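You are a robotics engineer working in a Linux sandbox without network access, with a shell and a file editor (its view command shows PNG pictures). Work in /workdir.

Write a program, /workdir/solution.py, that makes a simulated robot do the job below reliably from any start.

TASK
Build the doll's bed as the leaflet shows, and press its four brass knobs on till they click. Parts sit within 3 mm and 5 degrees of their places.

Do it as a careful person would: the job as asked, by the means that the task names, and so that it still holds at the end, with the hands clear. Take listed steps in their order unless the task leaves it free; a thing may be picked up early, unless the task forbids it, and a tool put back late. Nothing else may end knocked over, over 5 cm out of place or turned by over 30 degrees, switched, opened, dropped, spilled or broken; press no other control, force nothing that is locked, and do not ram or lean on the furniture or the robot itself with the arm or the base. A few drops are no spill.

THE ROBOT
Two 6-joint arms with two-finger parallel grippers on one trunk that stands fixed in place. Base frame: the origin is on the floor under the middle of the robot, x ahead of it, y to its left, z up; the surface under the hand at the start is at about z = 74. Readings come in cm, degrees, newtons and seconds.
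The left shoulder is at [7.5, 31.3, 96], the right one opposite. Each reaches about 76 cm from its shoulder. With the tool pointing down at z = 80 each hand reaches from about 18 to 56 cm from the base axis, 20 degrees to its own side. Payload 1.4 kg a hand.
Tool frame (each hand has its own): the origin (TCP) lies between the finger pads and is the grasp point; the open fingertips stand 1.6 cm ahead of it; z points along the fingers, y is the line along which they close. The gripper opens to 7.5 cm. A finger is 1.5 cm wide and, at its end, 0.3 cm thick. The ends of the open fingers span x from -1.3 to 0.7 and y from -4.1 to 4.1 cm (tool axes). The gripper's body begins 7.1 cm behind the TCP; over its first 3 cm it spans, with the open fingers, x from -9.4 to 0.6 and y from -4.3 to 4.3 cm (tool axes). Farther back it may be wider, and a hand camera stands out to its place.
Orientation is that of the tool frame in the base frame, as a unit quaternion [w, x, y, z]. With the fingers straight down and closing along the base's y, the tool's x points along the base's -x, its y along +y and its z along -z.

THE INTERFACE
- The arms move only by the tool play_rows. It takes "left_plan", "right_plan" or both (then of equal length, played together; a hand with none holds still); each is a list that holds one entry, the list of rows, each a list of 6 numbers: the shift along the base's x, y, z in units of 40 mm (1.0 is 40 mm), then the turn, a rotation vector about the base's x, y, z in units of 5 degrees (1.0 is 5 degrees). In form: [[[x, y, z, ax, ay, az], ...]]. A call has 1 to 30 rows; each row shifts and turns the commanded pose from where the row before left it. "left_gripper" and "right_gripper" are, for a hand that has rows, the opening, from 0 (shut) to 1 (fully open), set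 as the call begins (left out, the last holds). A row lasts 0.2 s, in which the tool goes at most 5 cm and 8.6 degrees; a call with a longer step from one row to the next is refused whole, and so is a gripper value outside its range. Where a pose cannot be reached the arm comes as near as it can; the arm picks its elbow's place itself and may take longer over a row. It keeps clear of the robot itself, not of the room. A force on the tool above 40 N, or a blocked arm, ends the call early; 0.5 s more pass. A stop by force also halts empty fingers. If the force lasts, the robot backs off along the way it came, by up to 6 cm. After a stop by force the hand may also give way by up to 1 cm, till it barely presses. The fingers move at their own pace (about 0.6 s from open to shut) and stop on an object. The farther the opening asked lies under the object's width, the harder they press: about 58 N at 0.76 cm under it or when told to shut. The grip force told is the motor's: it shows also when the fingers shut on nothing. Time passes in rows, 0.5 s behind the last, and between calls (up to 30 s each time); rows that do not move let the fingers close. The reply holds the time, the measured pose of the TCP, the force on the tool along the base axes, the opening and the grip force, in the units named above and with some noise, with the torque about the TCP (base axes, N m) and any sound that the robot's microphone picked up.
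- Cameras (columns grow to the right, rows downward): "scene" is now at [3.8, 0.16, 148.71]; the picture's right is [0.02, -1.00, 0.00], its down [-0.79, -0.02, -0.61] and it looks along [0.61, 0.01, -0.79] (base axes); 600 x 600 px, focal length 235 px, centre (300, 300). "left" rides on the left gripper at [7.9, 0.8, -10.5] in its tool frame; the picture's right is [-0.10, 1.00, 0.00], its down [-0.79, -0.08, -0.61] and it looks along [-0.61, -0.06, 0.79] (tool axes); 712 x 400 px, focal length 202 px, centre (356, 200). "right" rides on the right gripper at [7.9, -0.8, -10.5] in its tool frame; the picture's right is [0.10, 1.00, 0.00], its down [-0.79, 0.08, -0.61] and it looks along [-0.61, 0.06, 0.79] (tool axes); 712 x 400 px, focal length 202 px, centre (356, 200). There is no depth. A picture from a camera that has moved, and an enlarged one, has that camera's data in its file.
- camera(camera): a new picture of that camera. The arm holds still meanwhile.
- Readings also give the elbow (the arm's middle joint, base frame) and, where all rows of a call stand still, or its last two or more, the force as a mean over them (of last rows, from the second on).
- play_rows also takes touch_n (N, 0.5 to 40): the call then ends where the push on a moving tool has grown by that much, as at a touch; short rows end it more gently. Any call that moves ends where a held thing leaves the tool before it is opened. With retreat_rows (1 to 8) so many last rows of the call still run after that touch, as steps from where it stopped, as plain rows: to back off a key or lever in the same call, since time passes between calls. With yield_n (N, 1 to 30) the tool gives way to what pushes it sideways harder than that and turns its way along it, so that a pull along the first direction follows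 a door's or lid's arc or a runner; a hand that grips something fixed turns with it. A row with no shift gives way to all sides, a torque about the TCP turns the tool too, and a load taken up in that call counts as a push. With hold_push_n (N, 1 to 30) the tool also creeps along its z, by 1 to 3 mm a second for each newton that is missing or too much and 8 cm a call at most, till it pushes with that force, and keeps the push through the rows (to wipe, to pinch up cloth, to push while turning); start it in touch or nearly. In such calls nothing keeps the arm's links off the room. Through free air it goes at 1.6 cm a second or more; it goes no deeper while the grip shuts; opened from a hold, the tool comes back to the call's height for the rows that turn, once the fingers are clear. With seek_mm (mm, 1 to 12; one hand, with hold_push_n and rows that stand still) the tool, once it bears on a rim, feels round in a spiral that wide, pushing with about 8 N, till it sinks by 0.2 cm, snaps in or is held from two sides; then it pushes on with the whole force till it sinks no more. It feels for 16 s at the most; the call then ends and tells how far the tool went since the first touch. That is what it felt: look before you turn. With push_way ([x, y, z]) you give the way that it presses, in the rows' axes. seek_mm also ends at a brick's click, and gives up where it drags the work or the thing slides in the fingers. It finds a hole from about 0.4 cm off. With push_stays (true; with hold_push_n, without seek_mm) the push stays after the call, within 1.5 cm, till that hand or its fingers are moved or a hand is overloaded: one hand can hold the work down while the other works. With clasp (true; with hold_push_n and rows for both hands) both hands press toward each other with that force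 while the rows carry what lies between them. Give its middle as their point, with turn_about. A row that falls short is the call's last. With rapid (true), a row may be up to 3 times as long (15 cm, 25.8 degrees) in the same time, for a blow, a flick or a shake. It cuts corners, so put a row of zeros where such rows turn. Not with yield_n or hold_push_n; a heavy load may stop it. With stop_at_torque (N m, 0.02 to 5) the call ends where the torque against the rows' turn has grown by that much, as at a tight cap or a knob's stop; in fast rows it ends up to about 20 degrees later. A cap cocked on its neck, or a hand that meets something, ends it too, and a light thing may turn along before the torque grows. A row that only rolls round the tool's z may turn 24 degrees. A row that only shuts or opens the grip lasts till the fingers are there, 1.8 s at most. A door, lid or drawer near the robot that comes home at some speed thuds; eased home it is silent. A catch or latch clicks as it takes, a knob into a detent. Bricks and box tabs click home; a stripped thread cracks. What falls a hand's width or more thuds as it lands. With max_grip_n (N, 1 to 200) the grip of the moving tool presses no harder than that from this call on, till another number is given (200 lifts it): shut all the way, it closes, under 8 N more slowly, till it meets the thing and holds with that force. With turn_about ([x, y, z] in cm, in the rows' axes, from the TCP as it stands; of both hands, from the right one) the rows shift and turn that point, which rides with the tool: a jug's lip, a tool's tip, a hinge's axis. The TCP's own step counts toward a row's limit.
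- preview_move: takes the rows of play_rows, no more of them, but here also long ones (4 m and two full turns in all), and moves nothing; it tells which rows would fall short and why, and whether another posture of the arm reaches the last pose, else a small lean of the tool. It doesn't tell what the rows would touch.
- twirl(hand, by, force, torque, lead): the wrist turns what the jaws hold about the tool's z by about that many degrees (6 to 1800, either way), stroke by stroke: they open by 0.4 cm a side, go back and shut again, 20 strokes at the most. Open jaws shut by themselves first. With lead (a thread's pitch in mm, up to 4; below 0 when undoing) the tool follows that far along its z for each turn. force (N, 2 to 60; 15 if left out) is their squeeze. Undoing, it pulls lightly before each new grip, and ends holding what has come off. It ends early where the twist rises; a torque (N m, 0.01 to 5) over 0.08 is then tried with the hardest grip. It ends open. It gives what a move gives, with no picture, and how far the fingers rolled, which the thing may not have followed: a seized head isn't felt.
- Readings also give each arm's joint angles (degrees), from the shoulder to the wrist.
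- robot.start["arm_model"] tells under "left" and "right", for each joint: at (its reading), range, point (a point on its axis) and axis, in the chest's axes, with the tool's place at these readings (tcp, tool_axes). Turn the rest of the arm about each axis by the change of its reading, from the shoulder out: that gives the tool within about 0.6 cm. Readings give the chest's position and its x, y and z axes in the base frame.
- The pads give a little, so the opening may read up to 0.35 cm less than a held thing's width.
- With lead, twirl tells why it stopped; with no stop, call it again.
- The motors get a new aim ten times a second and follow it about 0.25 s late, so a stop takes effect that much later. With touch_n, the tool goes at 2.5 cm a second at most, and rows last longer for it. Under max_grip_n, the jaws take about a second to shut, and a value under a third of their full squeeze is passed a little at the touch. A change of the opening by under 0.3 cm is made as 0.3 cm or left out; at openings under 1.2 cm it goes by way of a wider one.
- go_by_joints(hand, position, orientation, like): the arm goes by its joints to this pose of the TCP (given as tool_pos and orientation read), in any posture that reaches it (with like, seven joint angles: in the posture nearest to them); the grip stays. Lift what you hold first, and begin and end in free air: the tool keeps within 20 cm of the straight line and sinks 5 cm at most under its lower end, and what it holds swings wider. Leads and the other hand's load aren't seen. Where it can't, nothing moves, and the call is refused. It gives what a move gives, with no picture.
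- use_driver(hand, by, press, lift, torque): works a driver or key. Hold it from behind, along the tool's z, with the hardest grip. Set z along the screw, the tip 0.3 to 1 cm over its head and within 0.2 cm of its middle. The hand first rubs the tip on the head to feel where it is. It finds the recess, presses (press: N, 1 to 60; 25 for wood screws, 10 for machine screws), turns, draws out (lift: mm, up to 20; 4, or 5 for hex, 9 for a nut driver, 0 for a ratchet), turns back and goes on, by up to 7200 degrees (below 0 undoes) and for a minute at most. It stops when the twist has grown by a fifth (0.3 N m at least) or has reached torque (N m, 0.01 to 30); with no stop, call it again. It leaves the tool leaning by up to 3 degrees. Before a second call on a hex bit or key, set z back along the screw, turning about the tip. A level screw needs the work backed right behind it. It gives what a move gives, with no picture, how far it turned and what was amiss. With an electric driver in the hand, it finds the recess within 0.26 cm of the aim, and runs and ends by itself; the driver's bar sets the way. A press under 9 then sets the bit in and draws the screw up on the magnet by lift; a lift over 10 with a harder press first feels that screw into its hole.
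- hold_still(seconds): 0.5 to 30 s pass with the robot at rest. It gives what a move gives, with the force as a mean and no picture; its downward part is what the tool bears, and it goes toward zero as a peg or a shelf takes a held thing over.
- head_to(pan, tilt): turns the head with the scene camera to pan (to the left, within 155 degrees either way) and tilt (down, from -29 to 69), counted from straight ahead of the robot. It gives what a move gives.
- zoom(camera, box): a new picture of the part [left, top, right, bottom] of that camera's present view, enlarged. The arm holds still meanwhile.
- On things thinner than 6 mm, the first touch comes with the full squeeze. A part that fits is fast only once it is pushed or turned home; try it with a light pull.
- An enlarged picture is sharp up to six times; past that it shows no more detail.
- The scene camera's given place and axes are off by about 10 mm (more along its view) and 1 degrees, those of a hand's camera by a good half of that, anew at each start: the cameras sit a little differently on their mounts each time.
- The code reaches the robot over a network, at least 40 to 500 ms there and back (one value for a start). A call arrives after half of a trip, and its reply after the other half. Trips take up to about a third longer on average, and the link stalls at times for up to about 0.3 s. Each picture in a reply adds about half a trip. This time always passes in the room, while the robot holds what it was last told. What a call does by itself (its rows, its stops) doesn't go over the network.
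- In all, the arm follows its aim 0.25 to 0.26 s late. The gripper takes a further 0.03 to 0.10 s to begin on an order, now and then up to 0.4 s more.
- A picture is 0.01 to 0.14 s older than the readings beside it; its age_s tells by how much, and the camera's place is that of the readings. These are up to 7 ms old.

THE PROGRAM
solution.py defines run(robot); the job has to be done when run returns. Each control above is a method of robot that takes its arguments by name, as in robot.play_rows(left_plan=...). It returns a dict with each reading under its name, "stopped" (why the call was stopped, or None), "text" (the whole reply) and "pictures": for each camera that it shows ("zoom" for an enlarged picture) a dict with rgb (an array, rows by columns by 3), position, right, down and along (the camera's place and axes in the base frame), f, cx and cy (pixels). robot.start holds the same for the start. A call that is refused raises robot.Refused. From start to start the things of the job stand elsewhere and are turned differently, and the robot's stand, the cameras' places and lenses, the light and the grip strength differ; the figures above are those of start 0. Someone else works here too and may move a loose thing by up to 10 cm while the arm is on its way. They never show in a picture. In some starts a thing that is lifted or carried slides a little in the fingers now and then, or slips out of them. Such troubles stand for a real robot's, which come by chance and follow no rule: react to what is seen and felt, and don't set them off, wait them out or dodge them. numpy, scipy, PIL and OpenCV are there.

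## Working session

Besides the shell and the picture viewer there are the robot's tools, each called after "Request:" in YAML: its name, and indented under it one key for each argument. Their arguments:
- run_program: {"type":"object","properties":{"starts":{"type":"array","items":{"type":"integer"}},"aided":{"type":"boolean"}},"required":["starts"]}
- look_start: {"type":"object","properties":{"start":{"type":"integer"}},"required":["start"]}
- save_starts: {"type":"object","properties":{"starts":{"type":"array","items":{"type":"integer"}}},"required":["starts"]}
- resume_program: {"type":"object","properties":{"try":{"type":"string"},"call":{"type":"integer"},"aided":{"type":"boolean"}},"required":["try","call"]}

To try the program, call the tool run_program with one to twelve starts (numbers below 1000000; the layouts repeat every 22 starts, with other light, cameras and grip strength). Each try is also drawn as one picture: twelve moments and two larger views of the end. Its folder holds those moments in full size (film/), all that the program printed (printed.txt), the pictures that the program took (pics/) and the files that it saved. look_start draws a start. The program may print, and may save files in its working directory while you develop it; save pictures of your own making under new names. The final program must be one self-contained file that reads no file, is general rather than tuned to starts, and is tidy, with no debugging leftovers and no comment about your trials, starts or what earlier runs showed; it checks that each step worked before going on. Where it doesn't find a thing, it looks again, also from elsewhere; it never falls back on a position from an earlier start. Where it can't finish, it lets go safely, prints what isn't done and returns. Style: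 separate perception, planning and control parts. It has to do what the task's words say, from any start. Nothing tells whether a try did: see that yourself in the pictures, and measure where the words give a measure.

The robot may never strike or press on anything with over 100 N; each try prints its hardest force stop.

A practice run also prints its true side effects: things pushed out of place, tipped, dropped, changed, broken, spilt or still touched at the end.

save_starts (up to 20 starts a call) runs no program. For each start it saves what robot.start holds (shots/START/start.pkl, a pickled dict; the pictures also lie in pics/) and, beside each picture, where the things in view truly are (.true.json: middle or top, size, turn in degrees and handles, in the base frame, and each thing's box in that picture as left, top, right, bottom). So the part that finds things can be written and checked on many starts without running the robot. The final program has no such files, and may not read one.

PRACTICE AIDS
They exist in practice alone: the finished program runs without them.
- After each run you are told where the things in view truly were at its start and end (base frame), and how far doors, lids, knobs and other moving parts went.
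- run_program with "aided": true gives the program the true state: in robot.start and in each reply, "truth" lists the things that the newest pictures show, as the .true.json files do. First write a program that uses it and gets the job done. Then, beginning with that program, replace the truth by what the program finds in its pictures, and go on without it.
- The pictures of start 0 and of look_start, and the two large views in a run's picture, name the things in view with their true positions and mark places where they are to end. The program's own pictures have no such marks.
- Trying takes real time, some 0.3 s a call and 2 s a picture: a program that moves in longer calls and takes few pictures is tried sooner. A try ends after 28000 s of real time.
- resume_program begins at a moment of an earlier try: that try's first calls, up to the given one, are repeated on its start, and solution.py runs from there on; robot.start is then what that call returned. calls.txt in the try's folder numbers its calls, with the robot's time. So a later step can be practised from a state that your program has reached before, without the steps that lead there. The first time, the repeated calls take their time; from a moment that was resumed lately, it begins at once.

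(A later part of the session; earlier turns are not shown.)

```bash
cd /workdir; cat src/g_plan.py
```

```text
# ======================================================================================
# Planning: reach, clearance, routes and the order of moves
# ======================================================================================

class Carry:
    """One pick and put: the tool's pose at the pick, and the part's pose when let go."""

    def __init__(self, part, arm, grasp, pick, release, cost):
        self.part, self.arm, self.grasp, self.pick, self.release = part, arm, grasp, pick, release
        self.cost, self.settled = cost, None


def cheapest(carries):
    return min((carry for carry in carries if carry), key=lambda carry: carry.cost, default=None)


def gap_between(part, bodies):
    balls = part.solid.balls
    return (box_gaps(part.pose(balls[:, :3]), bodies) - balls[:, 3]).min()


def stacked(poses):
    return np.array([pose.p for pose in poses]), np.array([pose.R for pose in poses])


def chained(a, b):
    """Each pose of one stack chained with each of another."""
    return (a[0][..., None, :] + np.einsum("...ij,nj->...ni", a[1], b[0]), a[1][..., None, :, :] @ b[1])


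class Planner:
    LIFT, LOW_LIFT, FALL = 5.0, 2.8, 0.2
    PLAY = 0.55
    LOW_MARGIN, HIGH_MARGIN = np.array([4, 4, 15, 4, 4, 4]), np.array([4, 4, 9, 4, 4, 4])
    TRANSIT_GAP = 2.2
    BEAM = screen((-6, 6, -10, 10, 0, 70))  # along the scene camera's line of sight
    HAND_ROOM = screen((-10, 12, -5, 5, -20, 2))

    def __init__(self, world):
        self.world = world
        behind = BOARD_HALF[0] + 2
        keep_out = screen((behind, 70, -25, 25, -1, 8), (behind + 2, 70, -25, 25, -1, 27),
                          (behind + 2, 70, -80, 80, -1, 4), (-60, 70, -100, -70, -1, 100))
        self.fixtures = [Frame(Pose(), world.board, keep_out),
                         Frame(Pose(), None, screen(*(np.transpose(b).ravel() for b in TRUNK_BOXES)))]
        self.slots, self.reserved, self.random = [], [], np.random.default_rng(0)

    def obstacles(self, *without):
        return [thing for thing in self.world.things if thing not in without] + self.fixtures

    @contextlib.contextmanager
    def only(self, parts):
        """Plans as if there were no other parts than these."""
        everything, self.world.parts = self.world.parts, parts
        yield
        self.world.parts = everything

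    def last_slot(self, kind):
        return [slot for slot in self.slots if slot.kind == kind][-1]

    def ghosts(self, slots):
        """The parts that the bed still lacks, as bodies in their places."""
        return [Frame(slot.pose, None, SOLIDS[slot.kind]) for slot in slots if slot.part is None]

    def _gaps(self, centres, radii, obstacles, floor):
        """Least distance of each set of balls from the obstacles and from what they stand on."""
        flat = centres.reshape(-1, 3)
        low, high = flat.min(0), flat.max(0)
        near = [body for body in obstacles if norm(np.clip(middle := body.pose(body.solid.centre), low, high) - middle)
                < body.solid.radius + 10]
        gaps = box_gaps(centres, near)
        if floor:
            table = centres[..., 2] - self.world.board.pose.p[2] + BOARD_THICK
            gaps = np.minimum(gaps, np.minimum(table, box_gaps(centres, [self.world.board])) + 0.15)
        return (gaps - radii).min(-1)

    def clearance(self, arm, q, opening, obstacles, load=None, floor=True):
        """Least gap of the arm at these readings; its bulkier parts count as larger than they are."""
        places, axes = arm.calibration.chain(q)
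        hand = gripper_balls(opening)
        hand[:, 3] += 0.5 * (hand[:, 2] < -4.5)
        if load is not None:
            hand = np.vstack([hand, np.c_[load.local(load.solid.balls[:, :3]), load.solid.balls[:, 3]]])
        sets = [(places[-1], axes[-1], hand)] + [(places[k], axes[k], balls + (0, 0, 0, 1))
                                                 for k, balls in LINK_BALLS.items()]
        centres = np.concatenate([p[..., None, :] + balls[:, :3] @ np.swapaxes(R, -1, -2) for p, R, balls in sets], -2)
        return self._gaps(centres, np.concatenate([balls[:, 3] for *_, balls in sets]), obstacles, floor)

    def _strain(self, arm, q):
        room = np.minimum(q - arm.linkage.low - self.LOW_MARGIN, arm.linkage.high - self.HIGH_MARGIN - q)
        room = np.nan_to_num(room, nan=-1).min(-1)
        return np.where(room > 0, ramp(room, 14, 0), np.inf)

    def rate(self, arm, p, R, opening, width, rise, obstacles=None):
        """Cost of coming down by `rise` to each tool pose and closing there; without obstacles, an estimate."""
        cost = np.full(p.shape[:-1], np.inf)
        corners = box(-0.5, 0.6, -opening / 2, opening / 2, TIP_Z, TIP_Z)[::2]
        corners = np.vstack([corners, box(-9.8, 0.6, -4.9, 4.9, -5.4, -5.4)[::2], (12, 0, -10.5)])
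        lowest = p[..., 2] + (R[..., 2, :] @ corners.T).min(-1)
        pick = (lowest > floor_at(self.world.board, p[..., 0], p[..., 1]) - 0.9 * (obstacles is not None)) & (R[..., 2, 2] < 0.3)
        p, R = p[pick], R[pick]
        qs = [arm.calibration.solve(p + EZ * rise * share, R) for share in (0, 1)]
        own = np.maximum(*(self._strain(arm, q) for q in qs))
        own += ramp(np.linalg.norm(p - arm.linkage.base, axis=1), 40, 70) + np.nan_to_num(ramp(qs[0][:, 2], 50, 37))
        within = np.isfinite(own)
        if obstacles is not None and within.any():
            low, high = (q[within] for q in qs)
            gap = self.clearance(arm, np.array([low, (2 * low + high) / 3, high]), opening, obstacles).min(0)
            gap = np.minimum(gap, self.clearance(arm, low, width, []))
            own[within] += np.where(gap > 0.2, 2 * ramp(gap, 0.55, 0.2), np.inf)
        cost[pick] = own
        return cost

    def options(self, arm, kind, grasps, poses, rise, obstacles=None, picking=False):
        """For each pose of a part and each grasp: the least cost, and the symmetry that gives it."""
        turns, extra = zip(*symmetries(kind))
        p, R = chained(chained(stacked(poses), stacked(turns)),
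                       stacked([grasp.approach if picking else grasp.local for grasp in grasps]))
        jaws = [((grasp.span if picking else grasp.width) + 2 * self.PLAY, grasp.width) for grasp in grasps]
        cost = np.zeros(p.shape[:-1])
        for jaw in set(jaws):
            same = np.all(np.equal(jaws, jaw), 1)
            cost[..., same] = self.rate(arm, p[:, :, same], R[:, :, same], *jaw, rise, obstacles)
        cost += np.array(extra)[:, None]
        return cost.min(1), cost.argmin(1)

    def picks(self, part, arm, grasps, obstacles, rise=LIFT):
        """The grasps that can take a part as it lies, each with its cost and tool pose, best first."""
        if not grasps:
            return []
        cost, turn = self.options(arm, part.kind, grasps, [part.pose], rise, obstacles, picking=True)
        turns = symmetries(part.kind)
        return sorted(((c + grasp.cost, grasp, part.pose @ turns[k][0] @ grasp.approach)
                       for c, k, grasp in zip(cost[0], turn[0], grasps) if np.isfinite(c)), key=first)

    def _carry(self, part, arm, picks, pose, rise, obstacles):
        if not picks:
            return None
        put, turn = self.options(arm, part.kind, [grasp for _, grasp, _ in picks], [pose], rise, obstacles)
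        k = np.argmin(total := put[0] + [cost for cost, _, _ in picks])
        release = pose @ symmetries(part.kind)[turn[0, k]][0]
        return Carry(part, arm, *picks[k][1:], release, total[k]) if np.isfinite(total[k]) else None

    @staticmethod
    def _grasps(part, rough):
        return (rough_grasps if rough else grasps_of)(part.kind, nearest_roll(part.kind, part.pose))

    def direct(self, part, slot, rough=False, ghosts=(), exact=True):
        """The cheapest way of taking a part to its slot in one grip, or None."""
        if rough and part.kind == "knob":
            return None
        grasps = self._grasps(part, rough)
        at_pick, at_put = (self.obstacles(*w) + list(ghosts) if exact else None for w in ((), (part,)))
        return cheapest(self._carry(part, arm, self.picks(part, arm, grasps, at_pick), slot.pose,
                                    HOVER[part.kind], at_put) for arm in self.world.arms)

    def handle(self, part, ghosts=()):
        """The best grasp on a part of the bed, to press it or to shift it; or None."""
        grasps = pressing_grasps() if part.kind == "knob" else grasps_of(part.kind)
        return cheapest(Carry(part, arm, grasp, tool, part.pose, cost) for arm in self.world.arms for cost, grasp, tool
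                        in self.picks(part, arm, grasps, self.obstacles() + list(ghosts), self.LOW_LIFT)[:1])

    def straddle(self, rail, slot):
        """The best stand for the fingers about a rail that has to be shunted to its seat; or None."""
        pose, obstacles = slot.upright(rail.pose), self.obstacles(rail)
        for grasps in shunting_grasps(slot.hitch(rail.pose)):
            tools, width, carries = [pose @ grasp.local for grasp in grasps], grasps[0].width, []
            for arm in self.world.arms:
                costs = self.rate(arm, *stacked(tools), width + 3.3, width, self.LOW_LIFT, obstacles)
                carries += [Carry(rail, arm, grasp, tool, rail.pose, cost + grasp.cost)
                            for grasp, tool, cost in zip(grasps, tools, costs) if np.isfinite(cost)]
            if carries:
                return cheapest(carries)
        return None

    def room_before(self, kind):
        """What the bed takes up on the felt by the time that parts of a kind have their turn."""
        if family(kind) == "end" or kind == "rail" and self.slots[1].part is None:
            return self.ghosts(self.slots[:{"tall end": 0, "short end": 1, "rail": 2}[kind]])
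        middle = self.slots[0].pose.toward(self.slots[1].pose, 0.5)
        return [Frame(middle, None, screen((-9.6, 9.6, -16.1, 16.1, 0, 7.5)))] + self.ghosts(self.slots[:2])

    def _spots(self, part, obstacles, count=300):
        """Free places on the felt, each as the pose of letting go, the pose after, and a cost."""
        random, board, solid = self.random, self.world.board.pose, part.solid
        roll = nearest_roll(part.kind, part.pose)
        if part.kind == "knob":
            rolls, count = [(90, 90)], count // 2
        elif part.family == "end" or roll == 0:
            rolls = [(0, 0)]
        else:
            rolls = [(roll - 53 * np.sign(roll), roll - 90 * np.sign(roll)), (roll, roll)]
        tries = count * (60 if part.kind == "rail" else 15)
        shares = random.random((tries, 2)) ** (1.6, 1)
        middles = board(np.c_[2 - BOARD_HALF + shares * (2 * BOARD_HALF - (9, 4)), np.zeros(tries)])
        yaws = random.uniform(0, 360, tries)
        lying = resting(part.kind, rot(EX, rolls[0][1]), 0, 0, 0)
        spread = lying(solid.balls[:, :3]) @ np.swapaxes(spin(2, yaws), 1, 2)
        borne = middles[:, None] + spread * (0.7 if part.kind in BARS else 1)
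        inside = np.all(np.abs(board.inv(borne)[..., :2]) < BOARD_HALF - 2, (1, 2))
        gaps = np.zeros(tries)
        gaps[inside] = np.min([box_gaps((middles[:, None] + spread)[inside] + EZ * rise, obstacles) - solid.balls[:, 3]
                               for rise in (0, self.LIFT)], (0, 2))
        spots = []
        for angles in rolls:
            topples = angles[0] != angles[1]
            for k in np.flatnonzero(gaps > 1.8 + 1.2 * topples)[:count // len(rolls)]:
                release, after = (resting(part.kind, rot(EZ, yaws[k]) @ rot(EX, roll), *middles[k]) for roll in angles)
                spots.append((release.shifted(EZ * self.FALL * (1 + topples)), after, 1.5 * ramp(gaps[k], 6, 1.8)))
        return spots

    def park(self, part, slot, rough=False, for_long=False):
        """A carry to a free place from which the part goes best to its slot, or None."""
        arms, kind = self.world.arms, part.kind
        picks = [self.picks(part, arm, self._grasps(part, rough), self.obstacles()) for arm in arms]
        bed = self.room_before(kind) + self.reserved if for_long else []
        spots = self._spots(part, self.obstacles(part) + bed) if any(picks) and part.family != "panel" else []
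        if not spots:
            return None
        release, settled, crowding = zip(*spots)
        earlier = self.ghosts(self.slots[:self.slots.index(slot)])
        fixed = self.obstacles(*self.world.loose(), self.world.holder) + earlier
        seated = Part(kind, slot.pose)
        puts = [self.picks(seated, arm, grasps_of(kind), fixed, HOVER[kind]) for arm in arms]

        def legs(ends, poses):
            cost = np.full((len(arms), len(poses)), np.inf)
            for k, (arm, own) in enumerate(zip(arms, ends)):
                if own:
                    before, grasps, _ = zip(*own[:14])
                    cost[k] = (self.options(arm, kind, grasps, poses, self.LIFT)[0] + before).min(1)
            return cost

        there, onward = legs(picks, release), legs(puts, settled)
        away = np.array([[norm((pose.p - arm.linkage.base)[:2]) for pose in settled] for arm in arms])
        detour = (12 + away.max(0) / 20 + 10 * ramp(away.min(0), 44, 62)
                  + [abs(nearest_roll(kind, pose)) / 15 * (kind != "knob") for pose in settled])
        hopeful, safe = (there.min(0) + ahead + crowding for ahead in (np.minimum(onward.min(0), detour), detour))
        best = None
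        for k in dict.fromkeys([*np.argsort(hopeful)[:40], *np.argsort(safe)[:20]]):
            if hopeful[k] >= (best.cost - 0.7 if best else np.inf):
                continue
            a, b = there[:, k].argmin(), onward[:, k].argmin()
            carry = self._carry(part, arms[a], picks[a][:30], release[k], self.LIFT, self.obstacles(part))
            after = Part(kind, settled[k])
            if carry and not (for_long and self.in_the_way(after)):
                again = self.picks(after, arms[b], [grasp for _, grasp, _ in puts[b]],
                                   self.obstacles(part) + earlier + [after])
                ahead = {grasp: cost - grasp.cost for cost, grasp, _ in puts[b]}
                carry.settled = settled[k]
                carry.cost += min([detour[k]] + [cost + ahead[grasp] for cost, grasp, _ in again]) + crowding[k]
                best = cheapest((best, carry))
        return best

    def put_aside(self, part, arm, origin, taken_at):
        """A carry that takes a held part to a free place on the felt, or back to where it lay.

        Where its grip allows neither, the tool goes back to where it took the part.
        """
        grasp, obstacles = Grasp(part.local.inv, arm.opening, 0), self.obstacles(part)
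        aloft = 50 * (origin.p[2] > self.world.BOARD_LEVEL + 2.5)
        spots = [((taken_at @ part.local).shifted(EZ * 2 * self.FALL), origin, 99),
                 (origin.shifted(EZ * self.FALL), origin, 1.5 + aloft)]
        spots += self._spots(part, obstacles + self.room_before(part.kind))
        cost, turn = self.options(arm, part.kind, [grasp], [spot[0] for spot in spots], self.LIFT, obstacles)
        k = np.argmin(cost[:, 0] + [spot[2] for spot in spots])
        carry = Carry(part, arm, grasp, None, spots[k][0] @ symmetries(part.kind)[turn[k, 0]][0], cost[k, 0])
        carry.settled = spots[k][1]
        return carry

    def next_carry(self, parts, slot, for_long=False):
        """The best next move toward filling a slot with one of these parts, or None."""
        best = None
        for parking, rough, extra in ((False, False, 0), (True, False, 2), (False, True, 2), (True, True, 5)):
            if best and best.cost < extra + 3 or for_long and not parking:
                continue
            carry = cheapest(self.park(part, slot, rough, for_long) if parking else self.direct(part, slot, rough)
                             for part in parts)
            if carry:
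                carry.cost += 2 * parking
            best = cheapest((best, carry))
        return best

    def hindrances(self, slot):
        """The other loose parts that keep the hands from those for a slot; the room that they take is reserved."""
        others = [part for part in self.world.loose() if part.kind != slot.kind and part.family != "panel"]
        with self.only([part for part in self.world.parts if part not in others]):
            carry = self.next_carry(self.world.loose(slot.kind), slot)
        if carry is None:
            return []
        tools = [carry.pick, carry.release @ carry.grasp.local]
        self.reserved = [Frame(tool, None, self.HAND_ROOM) for tool in tools]
        q, opening = carry.arm.calibration.solve(*stacked(tools)), carry.grasp.span + 2 * self.PLAY
        return [part for part in others if self.clearance(carry.arm, q, opening, [part], floor=False).min() < 0.5]

    def in_the_way(self, part):
        """Whether a loose part lies in the bed's room, or so near that it couldn't be taken later."""
        room = self.room_before(part.kind)
        gap = gap_between(part, room)
        if part.family in ("panel", "holder") or gap > 12:
            return False
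        if gap < (4 if part.family == "end" else 1.2):
            return True
        turn = self.slots.index(self.last_slot(part.kind)) - (part.kind == "rail" and self.slots[1].part is None)
        before = [Frame(slot.actual, None, SOLIDS[slot.kind]) for slot in self.slots[:turn]]
        now, then = (min([9] + [pick[0] for arm in self.world.arms for pick in
                                self.picks(part, arm, self._grasps(part, False), self.fixtures + bed)[:1]])
                     for bed in ([], before))
        return then > now + 3 or then == 9

    def choose_site(self):
        """Lays the bed along the board's near edge, where it takes the fewest moves to build."""
        board, ranked = self.world.board.pose, []
        for y in np.arange(-26, 26.1, 1.5):
            self.slots = bed_slots(board @ Pose((10.4 - BOARD_HALF[0], y, 0)))
            if max(abs(slot.pose.p[1]) for slot in self.slots[:2]) < 40:
                ranked.append((self._site_cost(), self.slots))
        ranked.sort(key=first)
        best = (np.inf, ranked[0][1])
        for cost, self.slots in ranked:
            if cost < best[0]:
                best = min(best, (cost + self._reach_cost(), self.slots), key=first)
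        self.slots = best[1]
        self.world.bed.local = self.slots[0].pose.toward(self.slots[1].pose, 0.5)

    def _site_cost(self):
        cost = 0.0
        for thing in self.world.things:
            weight = {"rail": 8, "end": 0, "panel": 100, "holder": 100}.get(thing.family, 4)
            if weight:
                gap = gap_between(thing, self.room_before(thing.kind))
                cost += weight * ramp(gap, 3.0 if weight == 100 else 6.0, 1.2)
            if thing.family in ("end", "rail", "slat"):
                carry = self.direct(thing, self.last_slot(thing.kind), exact=False)
                cost += min(carry.cost if carry else np.inf, 6)
        return cost

    def _reach_cost(self):
        """The cost of the steps that leave no choice: the far rail, the panels and the far knobs."""
        ends, rail = self.ghosts(self.slots[:2]), Part("rail", self.slots[2].pose)
        costs = [min([60] + [pick[0] for arm in self.world.arms for pick in
                             self.picks(rail, arm, grasps_of("rail"), ends + self.fixtures, HOVER["rail"])[:1]])]
        panels = self.world.loose("tall panel") + self.world.loose("short panel")
        for k, panel in enumerate(panels):
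            with self.only(panels[k:]):
                carry = self.direct(panel, self.last_slot(panel.kind), ghosts=ends)
            costs.append(carry.cost if carry else 60)
        for slot in self.slots[11:13]:
            with self.only([]):
                carry = self.handle(Part("knob", slot.pose), ends)
            costs.append(2.2 * carry.cost if carry else 60)
        return sum(costs)

    def vantage(self, arm, pose, opening, load=None):
        """Joint angles at or near a tool pose, with room for the errors that only a look takes away."""
        offsets = np.mgrid[-3:3.1:1.5, -3:3.1:1.5, 0:4.1:2].reshape(3, -1).T
        offsets = offsets[np.argsort(np.linalg.norm(offsets, axis=1))]
        q = arm.calibration.solve(pose.p + offsets * np.array([1, 0.5])[:, None, None], pose.R + 0 * offsets[..., None])
        within = np.all(arm.linkage.room(q) > 2, 0)
        if not within.any():
            return q[0, 0]
        gaps, midway = self.clearance(arm, q[:, within], opening, self.obstacles(load), load)
        merit = np.minimum(gaps, self.TRANSIT_GAP + 0.3) - 0.15 * np.linalg.norm(offsets[within], axis=1)
        merit -= 1.5 * ramp(q[0, within, 2], 40, 24)
        return q[0, within][np.argmax(merit - 5 * (midway < min(gaps[0], 1.0) - 0.1))]

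    def _other_arm(self, arm):
        return [body for other in self.world.arms if other is not arm for body in other.bodies]

    def lookout(self, arm, slot):
        """Joint angles from which the idle arm's camera sees a joint from the side, or None."""
        focus = joint_points(slot.kind, slot.gate) + EZ * 0.3
        middle, side = focus.mean(0), np.sign(arm.linkage.base[1])
        bearing, height, away, roll, askance = (values.ravel() for values in np.meshgrid(
            side * np.arange(45, 151, 15), (15, 25, 35, 47), (30, 38, 48, 60), (-45, 0, 45), (-32, 0, 32)))
        R = spin(2, bearing + 180) @ spin(1, 90 + height) @ spin(2, roll)
        ways, R = -R[..., 2], R @ spin(0, askance) @ rot(EY, 18)
        eyes = middle + ways * away[:, None]
        q = arm.calibration.solve(eyes - R @ arm.camera.local.p, R)
        sight = unit(self.world.scene.pose.p - middle)
        merit = np.linalg.norm(cross(ways, sight), axis=1) * np.minimum(1, 42 / away) - 0.15 * self._strain(arm, q)
        merit -= 0.05 * (askance != 0)
        if slot.kind in PANELS:  # seen squarely, a plate doesn't show how it is turned
            merit -= 0.36 * ramp(np.abs(ways @ slot.pose.R[:, 1]), 0.7, 1)
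        q, eyes, merit = (values[np.isfinite(merit)] for values in (q, eyes, merit))
        if not len(q):
            return None
        working = self._other_arm(arm)
        screens = working + [part for part in self.world.parts
                             if part.slot and part.slot not in slot.supports]
        points, eyes = np.tile(focus, (len(q), 1)), np.repeat(eyes, len(focus), 0)
        hidden = np.any([body.solid.hides(body.pose.inv(points), body.pose.inv(eyes), 0.4) for body in screens], 0)
        merit -= 0.6 * hidden.reshape(len(q), -1).mean(1) + 0.0008 * np.abs(q - arm.q).max(1)
        lowered = [Frame(body.pose.shifted(-EZ * HOVER[slot.kind]), None, body.solid) for body in working]
        beam = Frame(Pose(middle, swing(EZ, sight)), None, self.BEAM)
        rooms = [self.clearance(arm, q, arm.opening, bodies, floor=False)
                 for bodies in (self.obstacles(), working + lowered, [beam])]
        merit -= 0.2 * ramp(rooms[1], 9, 5) + 0.3 * ramp(rooms[2], 3, -2)
        clear = (rooms[0] > 3) & (rooms[1] > 5) & (rooms[2] > -2)
        return q[clear][np.argmax(merit[clear])] if clear.any() else None

    def route(self, arm, goal, opening, load=None):
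        """Joint waypoints from where the arm is to a goal, clear of everything; or None."""
        overhung = [body for body in self.fixtures[:1] if load is not None and gap_between(load, [body]) < 0.5]
        obstacles = [body for body in self.obstacles(load) if body not in overhung] + self._other_arm(arm)
        start = arm.q
        ends = self.clearance(arm, np.array([start, goal]), opening, obstacles, load)
        tools = [arm.calibration.pose(q) for q in (start, goal)]

        def raised(q, tool):
            upward = [arm.calibration.solve(tool.p + EZ * rise, tool.R) for rise in (4, 9, 15, 22)]
            upward = [[node] for node in upward if arm.linkage.room(node) > 3]
            tipped = [nodes + [(nodes or [q])[0] - (0, angle, 0, 0, 0, 0)]
                      for nodes in [[]] + upward[:2] for angle in (12, 24, 36)]
            outward = [[q + (angle * np.sign(arm.linkage.base[1]), 0, 0, 0, 0, 0)] for angle in (15, 30)]
            return [[q] + nodes for nodes in [[]] + upward + tipped + outward]

        def shortfall(a, b):
            key = a.tobytes() + b.tobytes()
            if key not in checked:
                qs = np.linspace(a, b, int(np.abs(b - a).max() / 2) + 2)
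                places = arm.calibration.chain(qs)[0][-1]
                needed = np.min([gap - 0.15 + 0.25 * np.maximum(np.linalg.norm(places - tool.p, axis=1) - 4, 0)
                                 for gap, tool in zip(ends, tools)], 0)
                checked[key] = np.max(np.minimum(needed, self.TRANSIT_GAP)
                                      - self.clearance(arm, qs, opening, obstacles, load))
            return checked[key]

        checked, paths = {}, []
        for a, b in itertools.product(raised(start, tools[0]), raised(goal, tools[1])):
            paths += [a + b[::-1], a + [rest_joints(arm)] + b[::-1]]
        paths.sort(key=lambda path: np.sum(np.linalg.norm(np.diff(path, axis=0) * (1, 1, 1, .6, .5, .3), axis=1) + 5))
        for allowed in (0.0, 0.7):
            for path in paths:
                legs = sorted(zip(path, path[1:]), key=lambda leg: np.abs(leg[1] - leg[0]).max())
                if all(shortfall(a, b) <= allowed for a, b in legs):
                    return path[1:]
        return wander(start, goal, lambda a, b: arm.linkage.room(b) > 0.5 and shortfall(a, b) <= 0.3)


def wander(start, goal, passable):
    """Waypoints from a start to a goal, found by growing a tree of free legs from each; or None."""
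    random, trees = np.random.default_rng(0), ([[start]], [[goal]])
    for count in range(500):
        own, other = trees[count % 2], trees[1 - count % 2]
        aim = random.normal(start + random.random() * (goal - start), 25)
        branch = min(own, key=lambda path: norm(path[-1] - aim))
        node = branch[-1] + unit(aim - branch[-1]) * random.uniform(5, 25)
        if passable(branch[-1], node):
            own.append(branch + [node])
            facing = min(other, key=lambda path: norm(path[-1] - node))
            if passable(node, facing[-1]):
                path, route = (own[-1] + facing[::-1])[::-1 if count % 2 else 1], []
                while len(path) > 1:
                    path = path[max([1] + [k for k in range(2, len(path)) if passable(path[0], path[k])]):]
                    route.append(path[0])
                return route
    return None


def rest_joints(arm):
    """Drawn back and up, so that the scene camera sees the whole board."""
    return np.array([5 * np.sign(arm.linkage.base[1]), -35, 85, 75, 0, 0.0])
```

```bash
cd /workdir; cat src/e_world.py; grep -n "knob" runs/027_start68/log.txt | grep -E "MOVE|inspect|found|FORGET" | cut -c1-230 | head -30
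```

```text
# ======================================================================================
# Perception: the model of the world, kept up to date by looks
# ======================================================================================

class ArmModel:
    """Where one arm, its fingers and its camera truly stand."""

    def __init__(self, drive, picture):
        self.drive, self.side, self.linkage = drive, drive.side, drive.linkage
        self.calibration = Calibration(self.linkage)
        self.tool = Frame(self.linkage.pose(drive.q))
        self.camera = Frame(self.tool.pose.inv @ camera_pose(picture), self.tool)
        self.fingers = {s: Frame(Pose(), self.tool, solid) for s, solid in FINGER_SOLIDS.items()}
        self.links = {k: Frame(Pose(), None, solid) for k, solid in LINK_SCREENS.items()}
        self.bodies = [*self.fingers.values(), *self.links.values(),
                       *(Frame(Pose(), self.fingers[s], solid) for s, solid in FINGER_FEET.items()),
                       Frame(Pose(), self.tool, PALM), Frame(Pose(), self.tool, CAMERA_MOUNT)]
        self.update()

    def update(self):
        self.q, self.opening = self.drive.q, self.drive.reading("width")
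        places, axes = self.calibration.chain(self.q)
        self.tool.local = Pose(places[-1], axes[-1])
        for k, link in self.links.items():
            link.local = Pose(places[k], axes[k])
        for side, finger in self.fingers.items():
            finger.local = Pose((0, side * self.opening / 2, 0))

    def fit_camera(self, pictures):
        """Finds how the camera sits on the hand from the open fingers in its pictures."""
        views = [View(picture, self.camera) for picture in pictures]
        fit = Fit(views, self.fingers.values(), {self.camera: freedom(0.6, 0.4)}, spacing=5)
        fit.search()
        fit.refine((5, 3, 2))


class World:
    """The board, the parts, the arms and the cameras. Places count from the board as first seen."""

    BOARD_LEVEL = 74.9
    WORK_AREA = box(-25, 23, -56, 62, -1, 5)
    BED_ROOM = box(-10, 10, -16, 16, 0, 14)
    POOR = 0.35

    def __init__(self, link, drives):
        self.link = link
        self.start_pictures = link.readings["pictures"]
        self.arms = [ArmModel(drive, self.start_pictures[drive.side]) for drive in drives]
        self.scene = Frame(camera_pose(self.start_pictures["scene"]))
        cameras = {"scene": self.scene, **{arm.side: arm.camera for arm in self.arms}}
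        self.wide = {name: View(self.start_pictures[name], camera) for name, camera in cameras.items()}
        self.board = Frame(Pose(), None, SOLIDS["board"])
        self.bed = Frame(Pose())
        self.parts, self.holder, self.felt = [], None, {}

    def update(self):
        for arm in self.arms:
            arm.update()

    @property
    def things(self):
        return self.parts + [self.holder] * (self.holder is not None)

    @property
    def screens(self):
        return [body for arm in self.arms for body in arm.bodies]

    def loose(self, kind=None):
        return [part for part in self.parts if part.slot is None and kind in (None, part.kind)]

    def missing(self, kind):
        return COUNTS[kind] - sum(part.kind == kind for part in self.parts)

    def held(self, body):
        return any(body.rides_on(arm.tool) for arm in self.arms)

    def forget(self, part):
        self.parts.remove(part)
        if part.slot:
            part.slot.part = None

    # ---- pictures ---------------------------------------------------------------------

    def _window(self, name, points, most):
        """The part of a camera's picture that holds these points; None where it is most of it."""
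        wide = self.wide[name]
        points = points[wide.shows(points, -60)]
        if not len(points):
            return None
        pixels = np.clip(wide.project(points)[0], 0, wide.size)
        half = max(np.max(np.ptp(pixels, axis=0) / wide.size), 1 / most) * wide.size / 2
        middle = np.clip((pixels.min(0) + pixels.max(0)) / 2, half, wide.size - half)
        return np.r_[middle - half, middle + half] if half[0] < 0.4 * wide.size[0] else None

    def scene_view(self, points):
        return View(self.link.picture("scene", self._window("scene", points, 6)), self.scene)

    def hand_view(self, arm, points=np.zeros((0, 3))):
        self.update()
        return View(self.link.picture(arm.side, self._window(arm.side, points, 3.5)), arm.camera)

    def overview(self, wide):
        """The whole work area, put together from enlargements of the scene camera."""
        strips = [self.board.pose(box(-25, 23, y, y + 43, -1, 5)) for y in (-57, -19, 19)]
        return mosaic([wide] + [self.link.picture("scene", self._window("scene", strip, 6)) for strip in strips],
                      self.scene)

    # ---- finding ----------------------------------------------------------------------

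    def first_survey(self):
        """Finds the board, fits the scene camera to it, and finds the parts."""
        wide = self.link.picture("scene")
        green = green_view(wide, self.scene)
        self.board.local = guess_board(green, self.BOARD_LEVEL)
        free = {self.board: on_table(1.5, 1.5), self.scene: freedom((0, 0, 1.2), 1.0)}
        fit = Fit([green], [Frame(Pose(), self.board, SOLIDS["felt"])], free)
        fit.search()
        fit.refine((4, 3))
        view = self.overview(wide)
        if Fit([view], [self.board], free).refine((8, 5, 3)).quality() < 0.5:
            return False
        self.find_missing(view)
        for end in self.loose("tall end"):
            end.local = nearest_twin(end.kind, end.pose, self.board.pose)
        free = {thing: thing.doubt for thing in self.things}
        Fit([view], self.things + [self.board], {**free, self.scene: freedom(0.3, 0.2)}, self.screens).refine()
        return True

    def survey(self):
        """Checks everything in an overview, and looks for the parts that aren't where they were."""
        view = self.overview(self.link.picture("scene"))
        self._follow_board(view)
        for end in [part for part in self.parts if part.slot and part.family == "end"]:
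            self._follow_end(end, view)
        for part in self._strays(self.fit([view], {self.bed: on_table(0.1, 0.3)}), 10):
            self.forget(part)
        self.find_missing(view, every_way=True)

    def _follow_board(self, view):
        """If the board has slid, so has what lies on it."""
        self.update()
        before = self.board.pose
        fit = Fit([view], [self.board], {self.board: on_table(0.5, 0.7)}, self.things + self.screens)
        fit.search()
        if fit.refine().quality() < 0.5 or max(before.gap_to(self.board.pose)) < 0.2:
            fit.undo()
        for frame in self.things + [self.bed]:
            if frame.parent is None and floor_at(self.board, *frame.pose.p[:2]) == self.BOARD_LEVEL:
                frame.local = self.board.pose @ before.inv @ frame.local

    def _follow_end(self, end, view):
        """Looks for an end of the bed ever farther from where it stood; if it is gone, forgets it."""
        bodies, screens = [part for part in self.parts if part.rides_on(end)], self.things + self.screens
        as_known = Fit([view], bodies, {end: end.doubt}, screens).refine()
        as_known.undo()
        if as_known.seen(end) < 40 or as_known.quality(end) > 0.7:
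            return
        for shift, turn in ((0.4, 1.5), (1.5, 5), (4, 12)):
            fit = Fit([view], bodies, {end: on_table(shift, turn)}, screens)
            fit.search()
            if fit.refine().quality(end) > 0.7:
                return
            fit.undo()
        if as_known.quality(end) < 0.3:
            self.forget(end)

    def _strays(self, fit, points):
        """The loose parts that should show in a fit's views but don't."""
        return [part for part in self.loose()
                if part.parent is None and fit.seen(part) >= points and fit.quality(part) < self.POOR]

    def _finder(self, view):
        if view.camera not in self.felt:
            self.felt[view.camera] = felt_colour(view, self.board)
        return Finder(view, self.board, self.things + self.screens, self.felt[view.camera])

    def find_missing(self, view, every_way=False):
        """Looks through one view for the parts whose places aren't known."""
        self.update()
        finder = self._finder(view)
        if not any(map(self.missing, COUNTS)) and self.holder:
            return
        low, high = self.WORK_AREA[0], self.WORK_AREA[-1]
        places = self.board.pose(np.mgrid[low[0]:high[0]:0.55, low[1]:high[1]:0.55, 0:1].reshape(3, -1).T)
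        places = places[view.shows(places, -20)][:, :2]
        for usual in (True, False) if every_way else (True,):
            for kind in filter(self.missing, COUNTS):
                rolls = ROLLS[family(kind)][:1] if usual else ROLLS[family(kind)][1:2]
                if usual or kind != "knob":
                    self.parts += finder.find(kind, self.missing(kind), places, rolls)
        panels = [part.pose for part in self.loose() if part.family == "panel" and part.pose.tilt < 20]
        if self.holder is None and len(panels) == 2:
            middle = (panels[0].p + panels[1].p) / 2
            self.holder = Part("holder", flat_pose(*middle[:2], self.board.pose.p[2], panels[0].yaw))

    # ---- tracking ---------------------------------------------------------------------

    def fit(self, views, suspects=None):
        """Fits the model to new views, and teaches the arms' calibrations by it.

        `suspects` are frames that may be off by more than usual. The bed keeps its shape
        unless it is one of them.
        """
        self.update()
        suspects = suspects or {}
        for part in self.parts:
            if part.slot and part.family != "end" and not self.held(part):
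                part.place(nearest_twin(part.kind, part.slot.pose, part.pose), part.parent)
        arms = [arm for arm in self.arms if any(view.camera is arm.camera for view in views)]
        things = [thing for thing in self.things if thing in suspects or not self.held(thing) and any(
            view.shows(thing.pose(thing.solid.balls[:, :3])).any() for view in views)]
        free = {thing: thing.doubt for thing in things if thing.slot is None or self.bed in suspects}
        free.update({self.bed: on_table(0.1, 0.3), self.scene: freedom(0.06, 0.04), **suspects})
        free.update({arm.tool: arm.calibration.doubt(arm.q) for arm in arms})
        scene, fit = self.scene.local, Fit(views, things + [self.board], free, self.things + self.screens)
        for arm in arms:
            fit.search_for(arm.tool, [body for body in fit.bodies if not self.held(body)],
                           [view for view in views if view.camera is arm.camera])
        starts = [fit.x.copy()]
        for frame in suspects:
            fit.search_for(frame, [thing for thing in things if thing.rides_on(frame)])
            starts.append(fit.x.copy())
        if fit.refine_best(starts, (7, 4, 3)).quality() < self.POOR:
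            fit.undo()
        else:
            for arm in arms:
                slot = fit.slots[arm.tool]
                arm.calibration.learn(arm.q, arm.tool.pose, fit.covariance[slot, slot])
        self.scene.local = scene
        self.update()
        return fit

    def look(self, arm, suspects=None):
        """Fits the model to a hand's picture, and has a survey settle what doesn't fit."""
        view = self.hand_view(arm)
        if self._strays(self.fit([view], suspects), 30):
            self.survey()
        return view

    def study(self, arm, focus, suspects=None):
        """Looks closely at points of the bed: from the hand, the head, and the other hand if it keeps watch."""
        views = [self.hand_view(arm), self.scene_view(np.vstack([focus, self.bed.pose(self.BED_ROOM)]))]
        for other in self.arms:
            about = (focus[:, None] + box(-1, 1, -1, 1, -1, 1) * (2 if other is arm else 5)).reshape(-1, 3)
            if (self._window(arm.side, about, 3.5) is not None if other is arm
                    else self.wide[other.side].shows(focus, 20).all()):
                views.append(self.hand_view(other, about))
        return self.fit(views, {self.bed: on_table(0.2, 0.6), **(suspects or {})})

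    def inspect(self, part, arm):
        """Looks from a hand how a loose part lies; returns whether it is still there."""
        about = part.corners(2.5)
        self.parts.remove(part)
        views = [self.hand_view(arm)]
        self.fit(views)
        views += [self.hand_view(arm, about)] if part.kind == "knob" else []
        finder = self._finder(views[-1])
        as_known, afresh = finder.weigh(part.kind, part.pose), finder.identify(part.kind, part.pose)
        merit, pose = afresh if afresh[0] > as_known[0] + 0.04 * (part.kind != "knob") else as_known
        if merit < 0.5:
            self.find_missing(views[0])
            return False
        part.local, tilting = pose, on_edge(part.kind, pose, self.board)
        views += [self.scene_view(about)] if tilting else []
        Fit(views, [part], {part: looseness(part.kind, pose, tilting)}, self.things + self.screens, 5).refine((7, 4, 3))
        part.set_loose(part.pose)
        self.parts.append(part)
        return True

    def slippage(self, part, fit):
        """Where a held bar fits badly, looks for it all along its length; returns how far off it was."""
        if fit.quality(part) > 0.77:
            return 0.0
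        views, found, rivals = fit.views + [self.scene_view(part.corners(6))], part.local, []
        for along in np.arange(-7, 8) * 0.12 * part.solid.high[0]:
            part.local = found @ Pose(EX * along)
            rival = Fit(views, [part], {part: part.doubt * (2 if along else 0.2)}, self.things + self.screens)
            rival.search(tries=900)
            rivals.append((rival.refine().quality() + 0.06 * (along == 0) - 0.004 * abs(along), part.local))
        part.local = max(rivals, key=first)[1]
        return found.gap_to(part.local)[0]

    def confirm(self, part, slot, arm):
        """Looks whether a part that was let go sits in its slot; if so, it joins the bed."""
        on_end = part.family in ("panel", "knob")
        part.place(part.pose, slot.supports[0].part if on_end else self.bed)
        part.slot = slot.part = None
        tilt = 6 if part.kind == "knob" else np.degrees(0.7 / part.solid.radius)
        leeway = on_table(0.3, 2) if part.family == "end" else freedom((0.15, 0.15, 0.5), (tilt, tilt, tilt / 3))
        dragged = {support.part: on_table(0.15, 1) for support in slot.supports if part.kind == "rail"}
        fit = self.study(arm, part.corners(), {part: leeway, **dragged})
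        quality, stances = fit.quality(part), slot.stances(part.pose)
        if len(stances) > 1 or not slot.holds(part.pose) and part.family != "end":
            rivals = []
            for pose in [part.pose] + stances:
                part.place(pose, part.parent)
                rival = Fit(fit.views, [part], {part: leeway * 0.15}, self.things + self.screens).refine((4, 3))
                rivals.append((rival.quality() + 0.08 * (pose in stances), part.local))
            quality, part.local = max(rivals, key=first)
        if quality < 0.6 or not slot.holds(part.pose):
            part.set_loose(part.pose)
            return False
        part.place(nearest_twin(part.kind, part.pose, slot.pose), part.parent)
        part.slot, slot.part = slot, part
        part.doubt = on_table(0.1, 0.35) if part.family == "end" else freedom(0.06, np.degrees(0.05 / part.solid.radius))
        return True
6:   8    8.3 found ['tall end(59.13,8.67,74.90 y-179.8 t0.0)', 'short end(58.43,-21.91,74.90 y95.4 t0.0)', 'tall panel(51.70,-40.89,75.50 y0.2 t0.0)', 'short panel(51.69,-35.89,75.50 y0.2 t0.0)', 'slat(37.48,31.16,74.90 y90.3 t0.
18:  17   30.3   MOVE knob (35.24,-11.86,76.00 y-87.9 t91.1) -> park (36.44,-41.25,76.20 y9.0 t90.0) right cost 3.1 rough False lean 16
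21:  20   37.2    inspect True knob (35.73,-11.76,76.00 y-107.9 t90.1) moved 0.50,20 T[37.9, -12.0, 76.0] y-18.0 t90 d[ 1.89 -0.15  0.  ]
23:  20   37.2   MOVE knob (38.12,-16.44,76.00 y-6.2 t85.3) -> park (36.29,-41.29,76.20 y5.5 t90.0) right cost 3.4 rough False lean 25
26:  23   42.4    inspect True knob (38.05,-16.46,76.00 y-6.0 t89.7) moved 0.08,4 T[39.9, -16.2, 76.0] y84.0 t90 d[ 1.82 -0.04  0.  ]
42:  32   57.9   MOVE knob (39.02,8.86,76.00 y8.5 t91.2) -> park (36.55,-31.80,76.20 y23.5 t90.0) right cost 3.9 rough False lean 16
45:  36   66.6    inspect True knob (39.13,9.03,76.00 y14.2 t89.3) moved 0.21,6 T[41.0, 9.0, 76.0] y103.0 t90 d[ 1.94 -0.32  0.  ]
60:  45   84.3   MOVE knob (48.82,-2.98,76.00 y-133.4 t91.3) -> park (43.33,-30.20,76.20 y-27.3 t90.0) right cost 4.6 rough False lean 16
63:  48   90.7     found ['knob(41.69,-1.29,76.00 y-38.8 t83.2)']
64:  48   90.7    inspect False knob (48.82,-2.98,76.00 y-133.4 t91.3) moved 0.00,0 T[43.8, -1.3, 76.0] y-32.0 t84 d[-5.24  1.89 -0.01]
71:  53   96.9   MOVE knob (35.69,-11.92,76.00 y-108.2 t90.1) -> park (43.26,-29.04,76.20 y-62.4 t90.0) right cost 4.8 rough False lean 30
74:  56  103.3    inspect True knob (35.70,-11.93,76.00 y-108.0 t90.1) moved 0.01,0 T[37.8, -12.1, 76.0] y-108.0 t90 d[ 1.82 -0.08  0.  ]
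92:  66  120.0   MOVE knob (41.77,-1.36,76.00 y-40.0 t83.2) -> park (40.51,-46.28,76.20 y-73.7 t90.0) right cost 4.6 rough False lean 23
96:  70  125.0    inspect True knob (41.70,-1.32,76.00 y-39.4 t84.2) moved 0.08,1 T[43.8, -1.3, 76.0] y-32.0 t84 d[ 1.91 -0.22  0.03]
816: 720  948.6   MOVE knob (36.49,-41.94,76.00 y-40.3 t90.0) -> far knob of the tall end (52.88,6.99,93.16 y31.1 t0.0) right cost 1.3 rough False lean 30
821: 726  965.9    inspect True knob (36.46,-41.79,76.00 y-39.4 t91.9) moved 0.15,2 T[38.5, -41.7, 76.0] y-40.0 t90 d[ 1.85 -0.14 -0.01]
1077: 925 1168.0   MOVE knob (36.79,-31.80,76.00 y-22.1 t90.0) -> far knob of the short end (53.32,-20.25,89.16 y30.5 t0.0) right cost 0.9 rough False lean 30
1082: 930 1181.8    inspect True knob (36.80,-31.96,76.00 y-22.0 t90.7) moved 0.16,1 T[38.8, -31.8, 76.0] y-22.0 t90 d[ 1.89 -0.12 -0.  ]
1186:1016 1275.9   MOVE knob (43.12,-46.48,76.00 y-114.6 t90.0) -> near knob of the tall end (35.95,6.78,93.16 y165.4 t0.0) right cost 1.2 rough False lean 30
1189:1019 1282.3    inspect True knob (40.51,-46.43,76.00 y-118.9 t90.1) moved 2.61,4 T[42.5, -46.6, 76.0] y-119.0 t90 d[ 1.73 -0.03 -0.  ]
1191:1019 1282.3   MOVE knob (40.51,-46.43,76.00 y-118.9 t90.1) -> near knob of the tall end (35.88,6.87,93.16 y165.8 t0.0) right cost 1.6 rough False lean 30
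1195:1023 1285.0    inspect True knob (40.49,-46.43,76.00 y-119.0 t90.3) moved 0.02,0 T[42.5, -46.6, 76.0] y-119.0 t90 d[ 1.75 -0.02 -0.  ]
1202:1026 1290.8    FORGET knob (40.51,-46.42,81.09 y-125.3 t90.3)
1209:1032 1296.3   found ['knob(38.49,-45.91,76.00 y125.1 t162.0)']
1211:1032 1296.3   MOVE knob (42.88,-29.36,76.00 y70.7 t90.0) -> near knob of the tall end (35.93,6.71,93.16 y45.4 t0.0) right cost 1.8 rough False lean 15
1214:1035 1302.3    inspect True knob (42.78,-29.12,76.00 y-106.5 t90.9) moved 0.27,177 T[44.9, -29.4, 76.0] y-107.0 t90 d[ 1.83 -0.2  -0.  ]
1216:1035 1302.3   MOVE knob (42.78,-29.12,76.00 y-106.5 t90.9) -> near knob of the tall end (35.72,6.85,93.16 y165.7 t0.0) right cost 1.4 rough False lean 31
1219:1038 1306.0    inspect True knob (42.77,-29.14,76.00 y-106.7 t90.2) moved 0.02,1 T[44.9, -29.4, 76.0] y-107.0 t90 d[ 1.84 -0.18 -0.  ]
1313:1115 1399.9   FORGET knob (38.18,-45.46,76.00 y139.7 t162.0)
1316:1117 1404.6   found ['knob(38.49,-45.74,76.00 y14.5 t97.4)']
```

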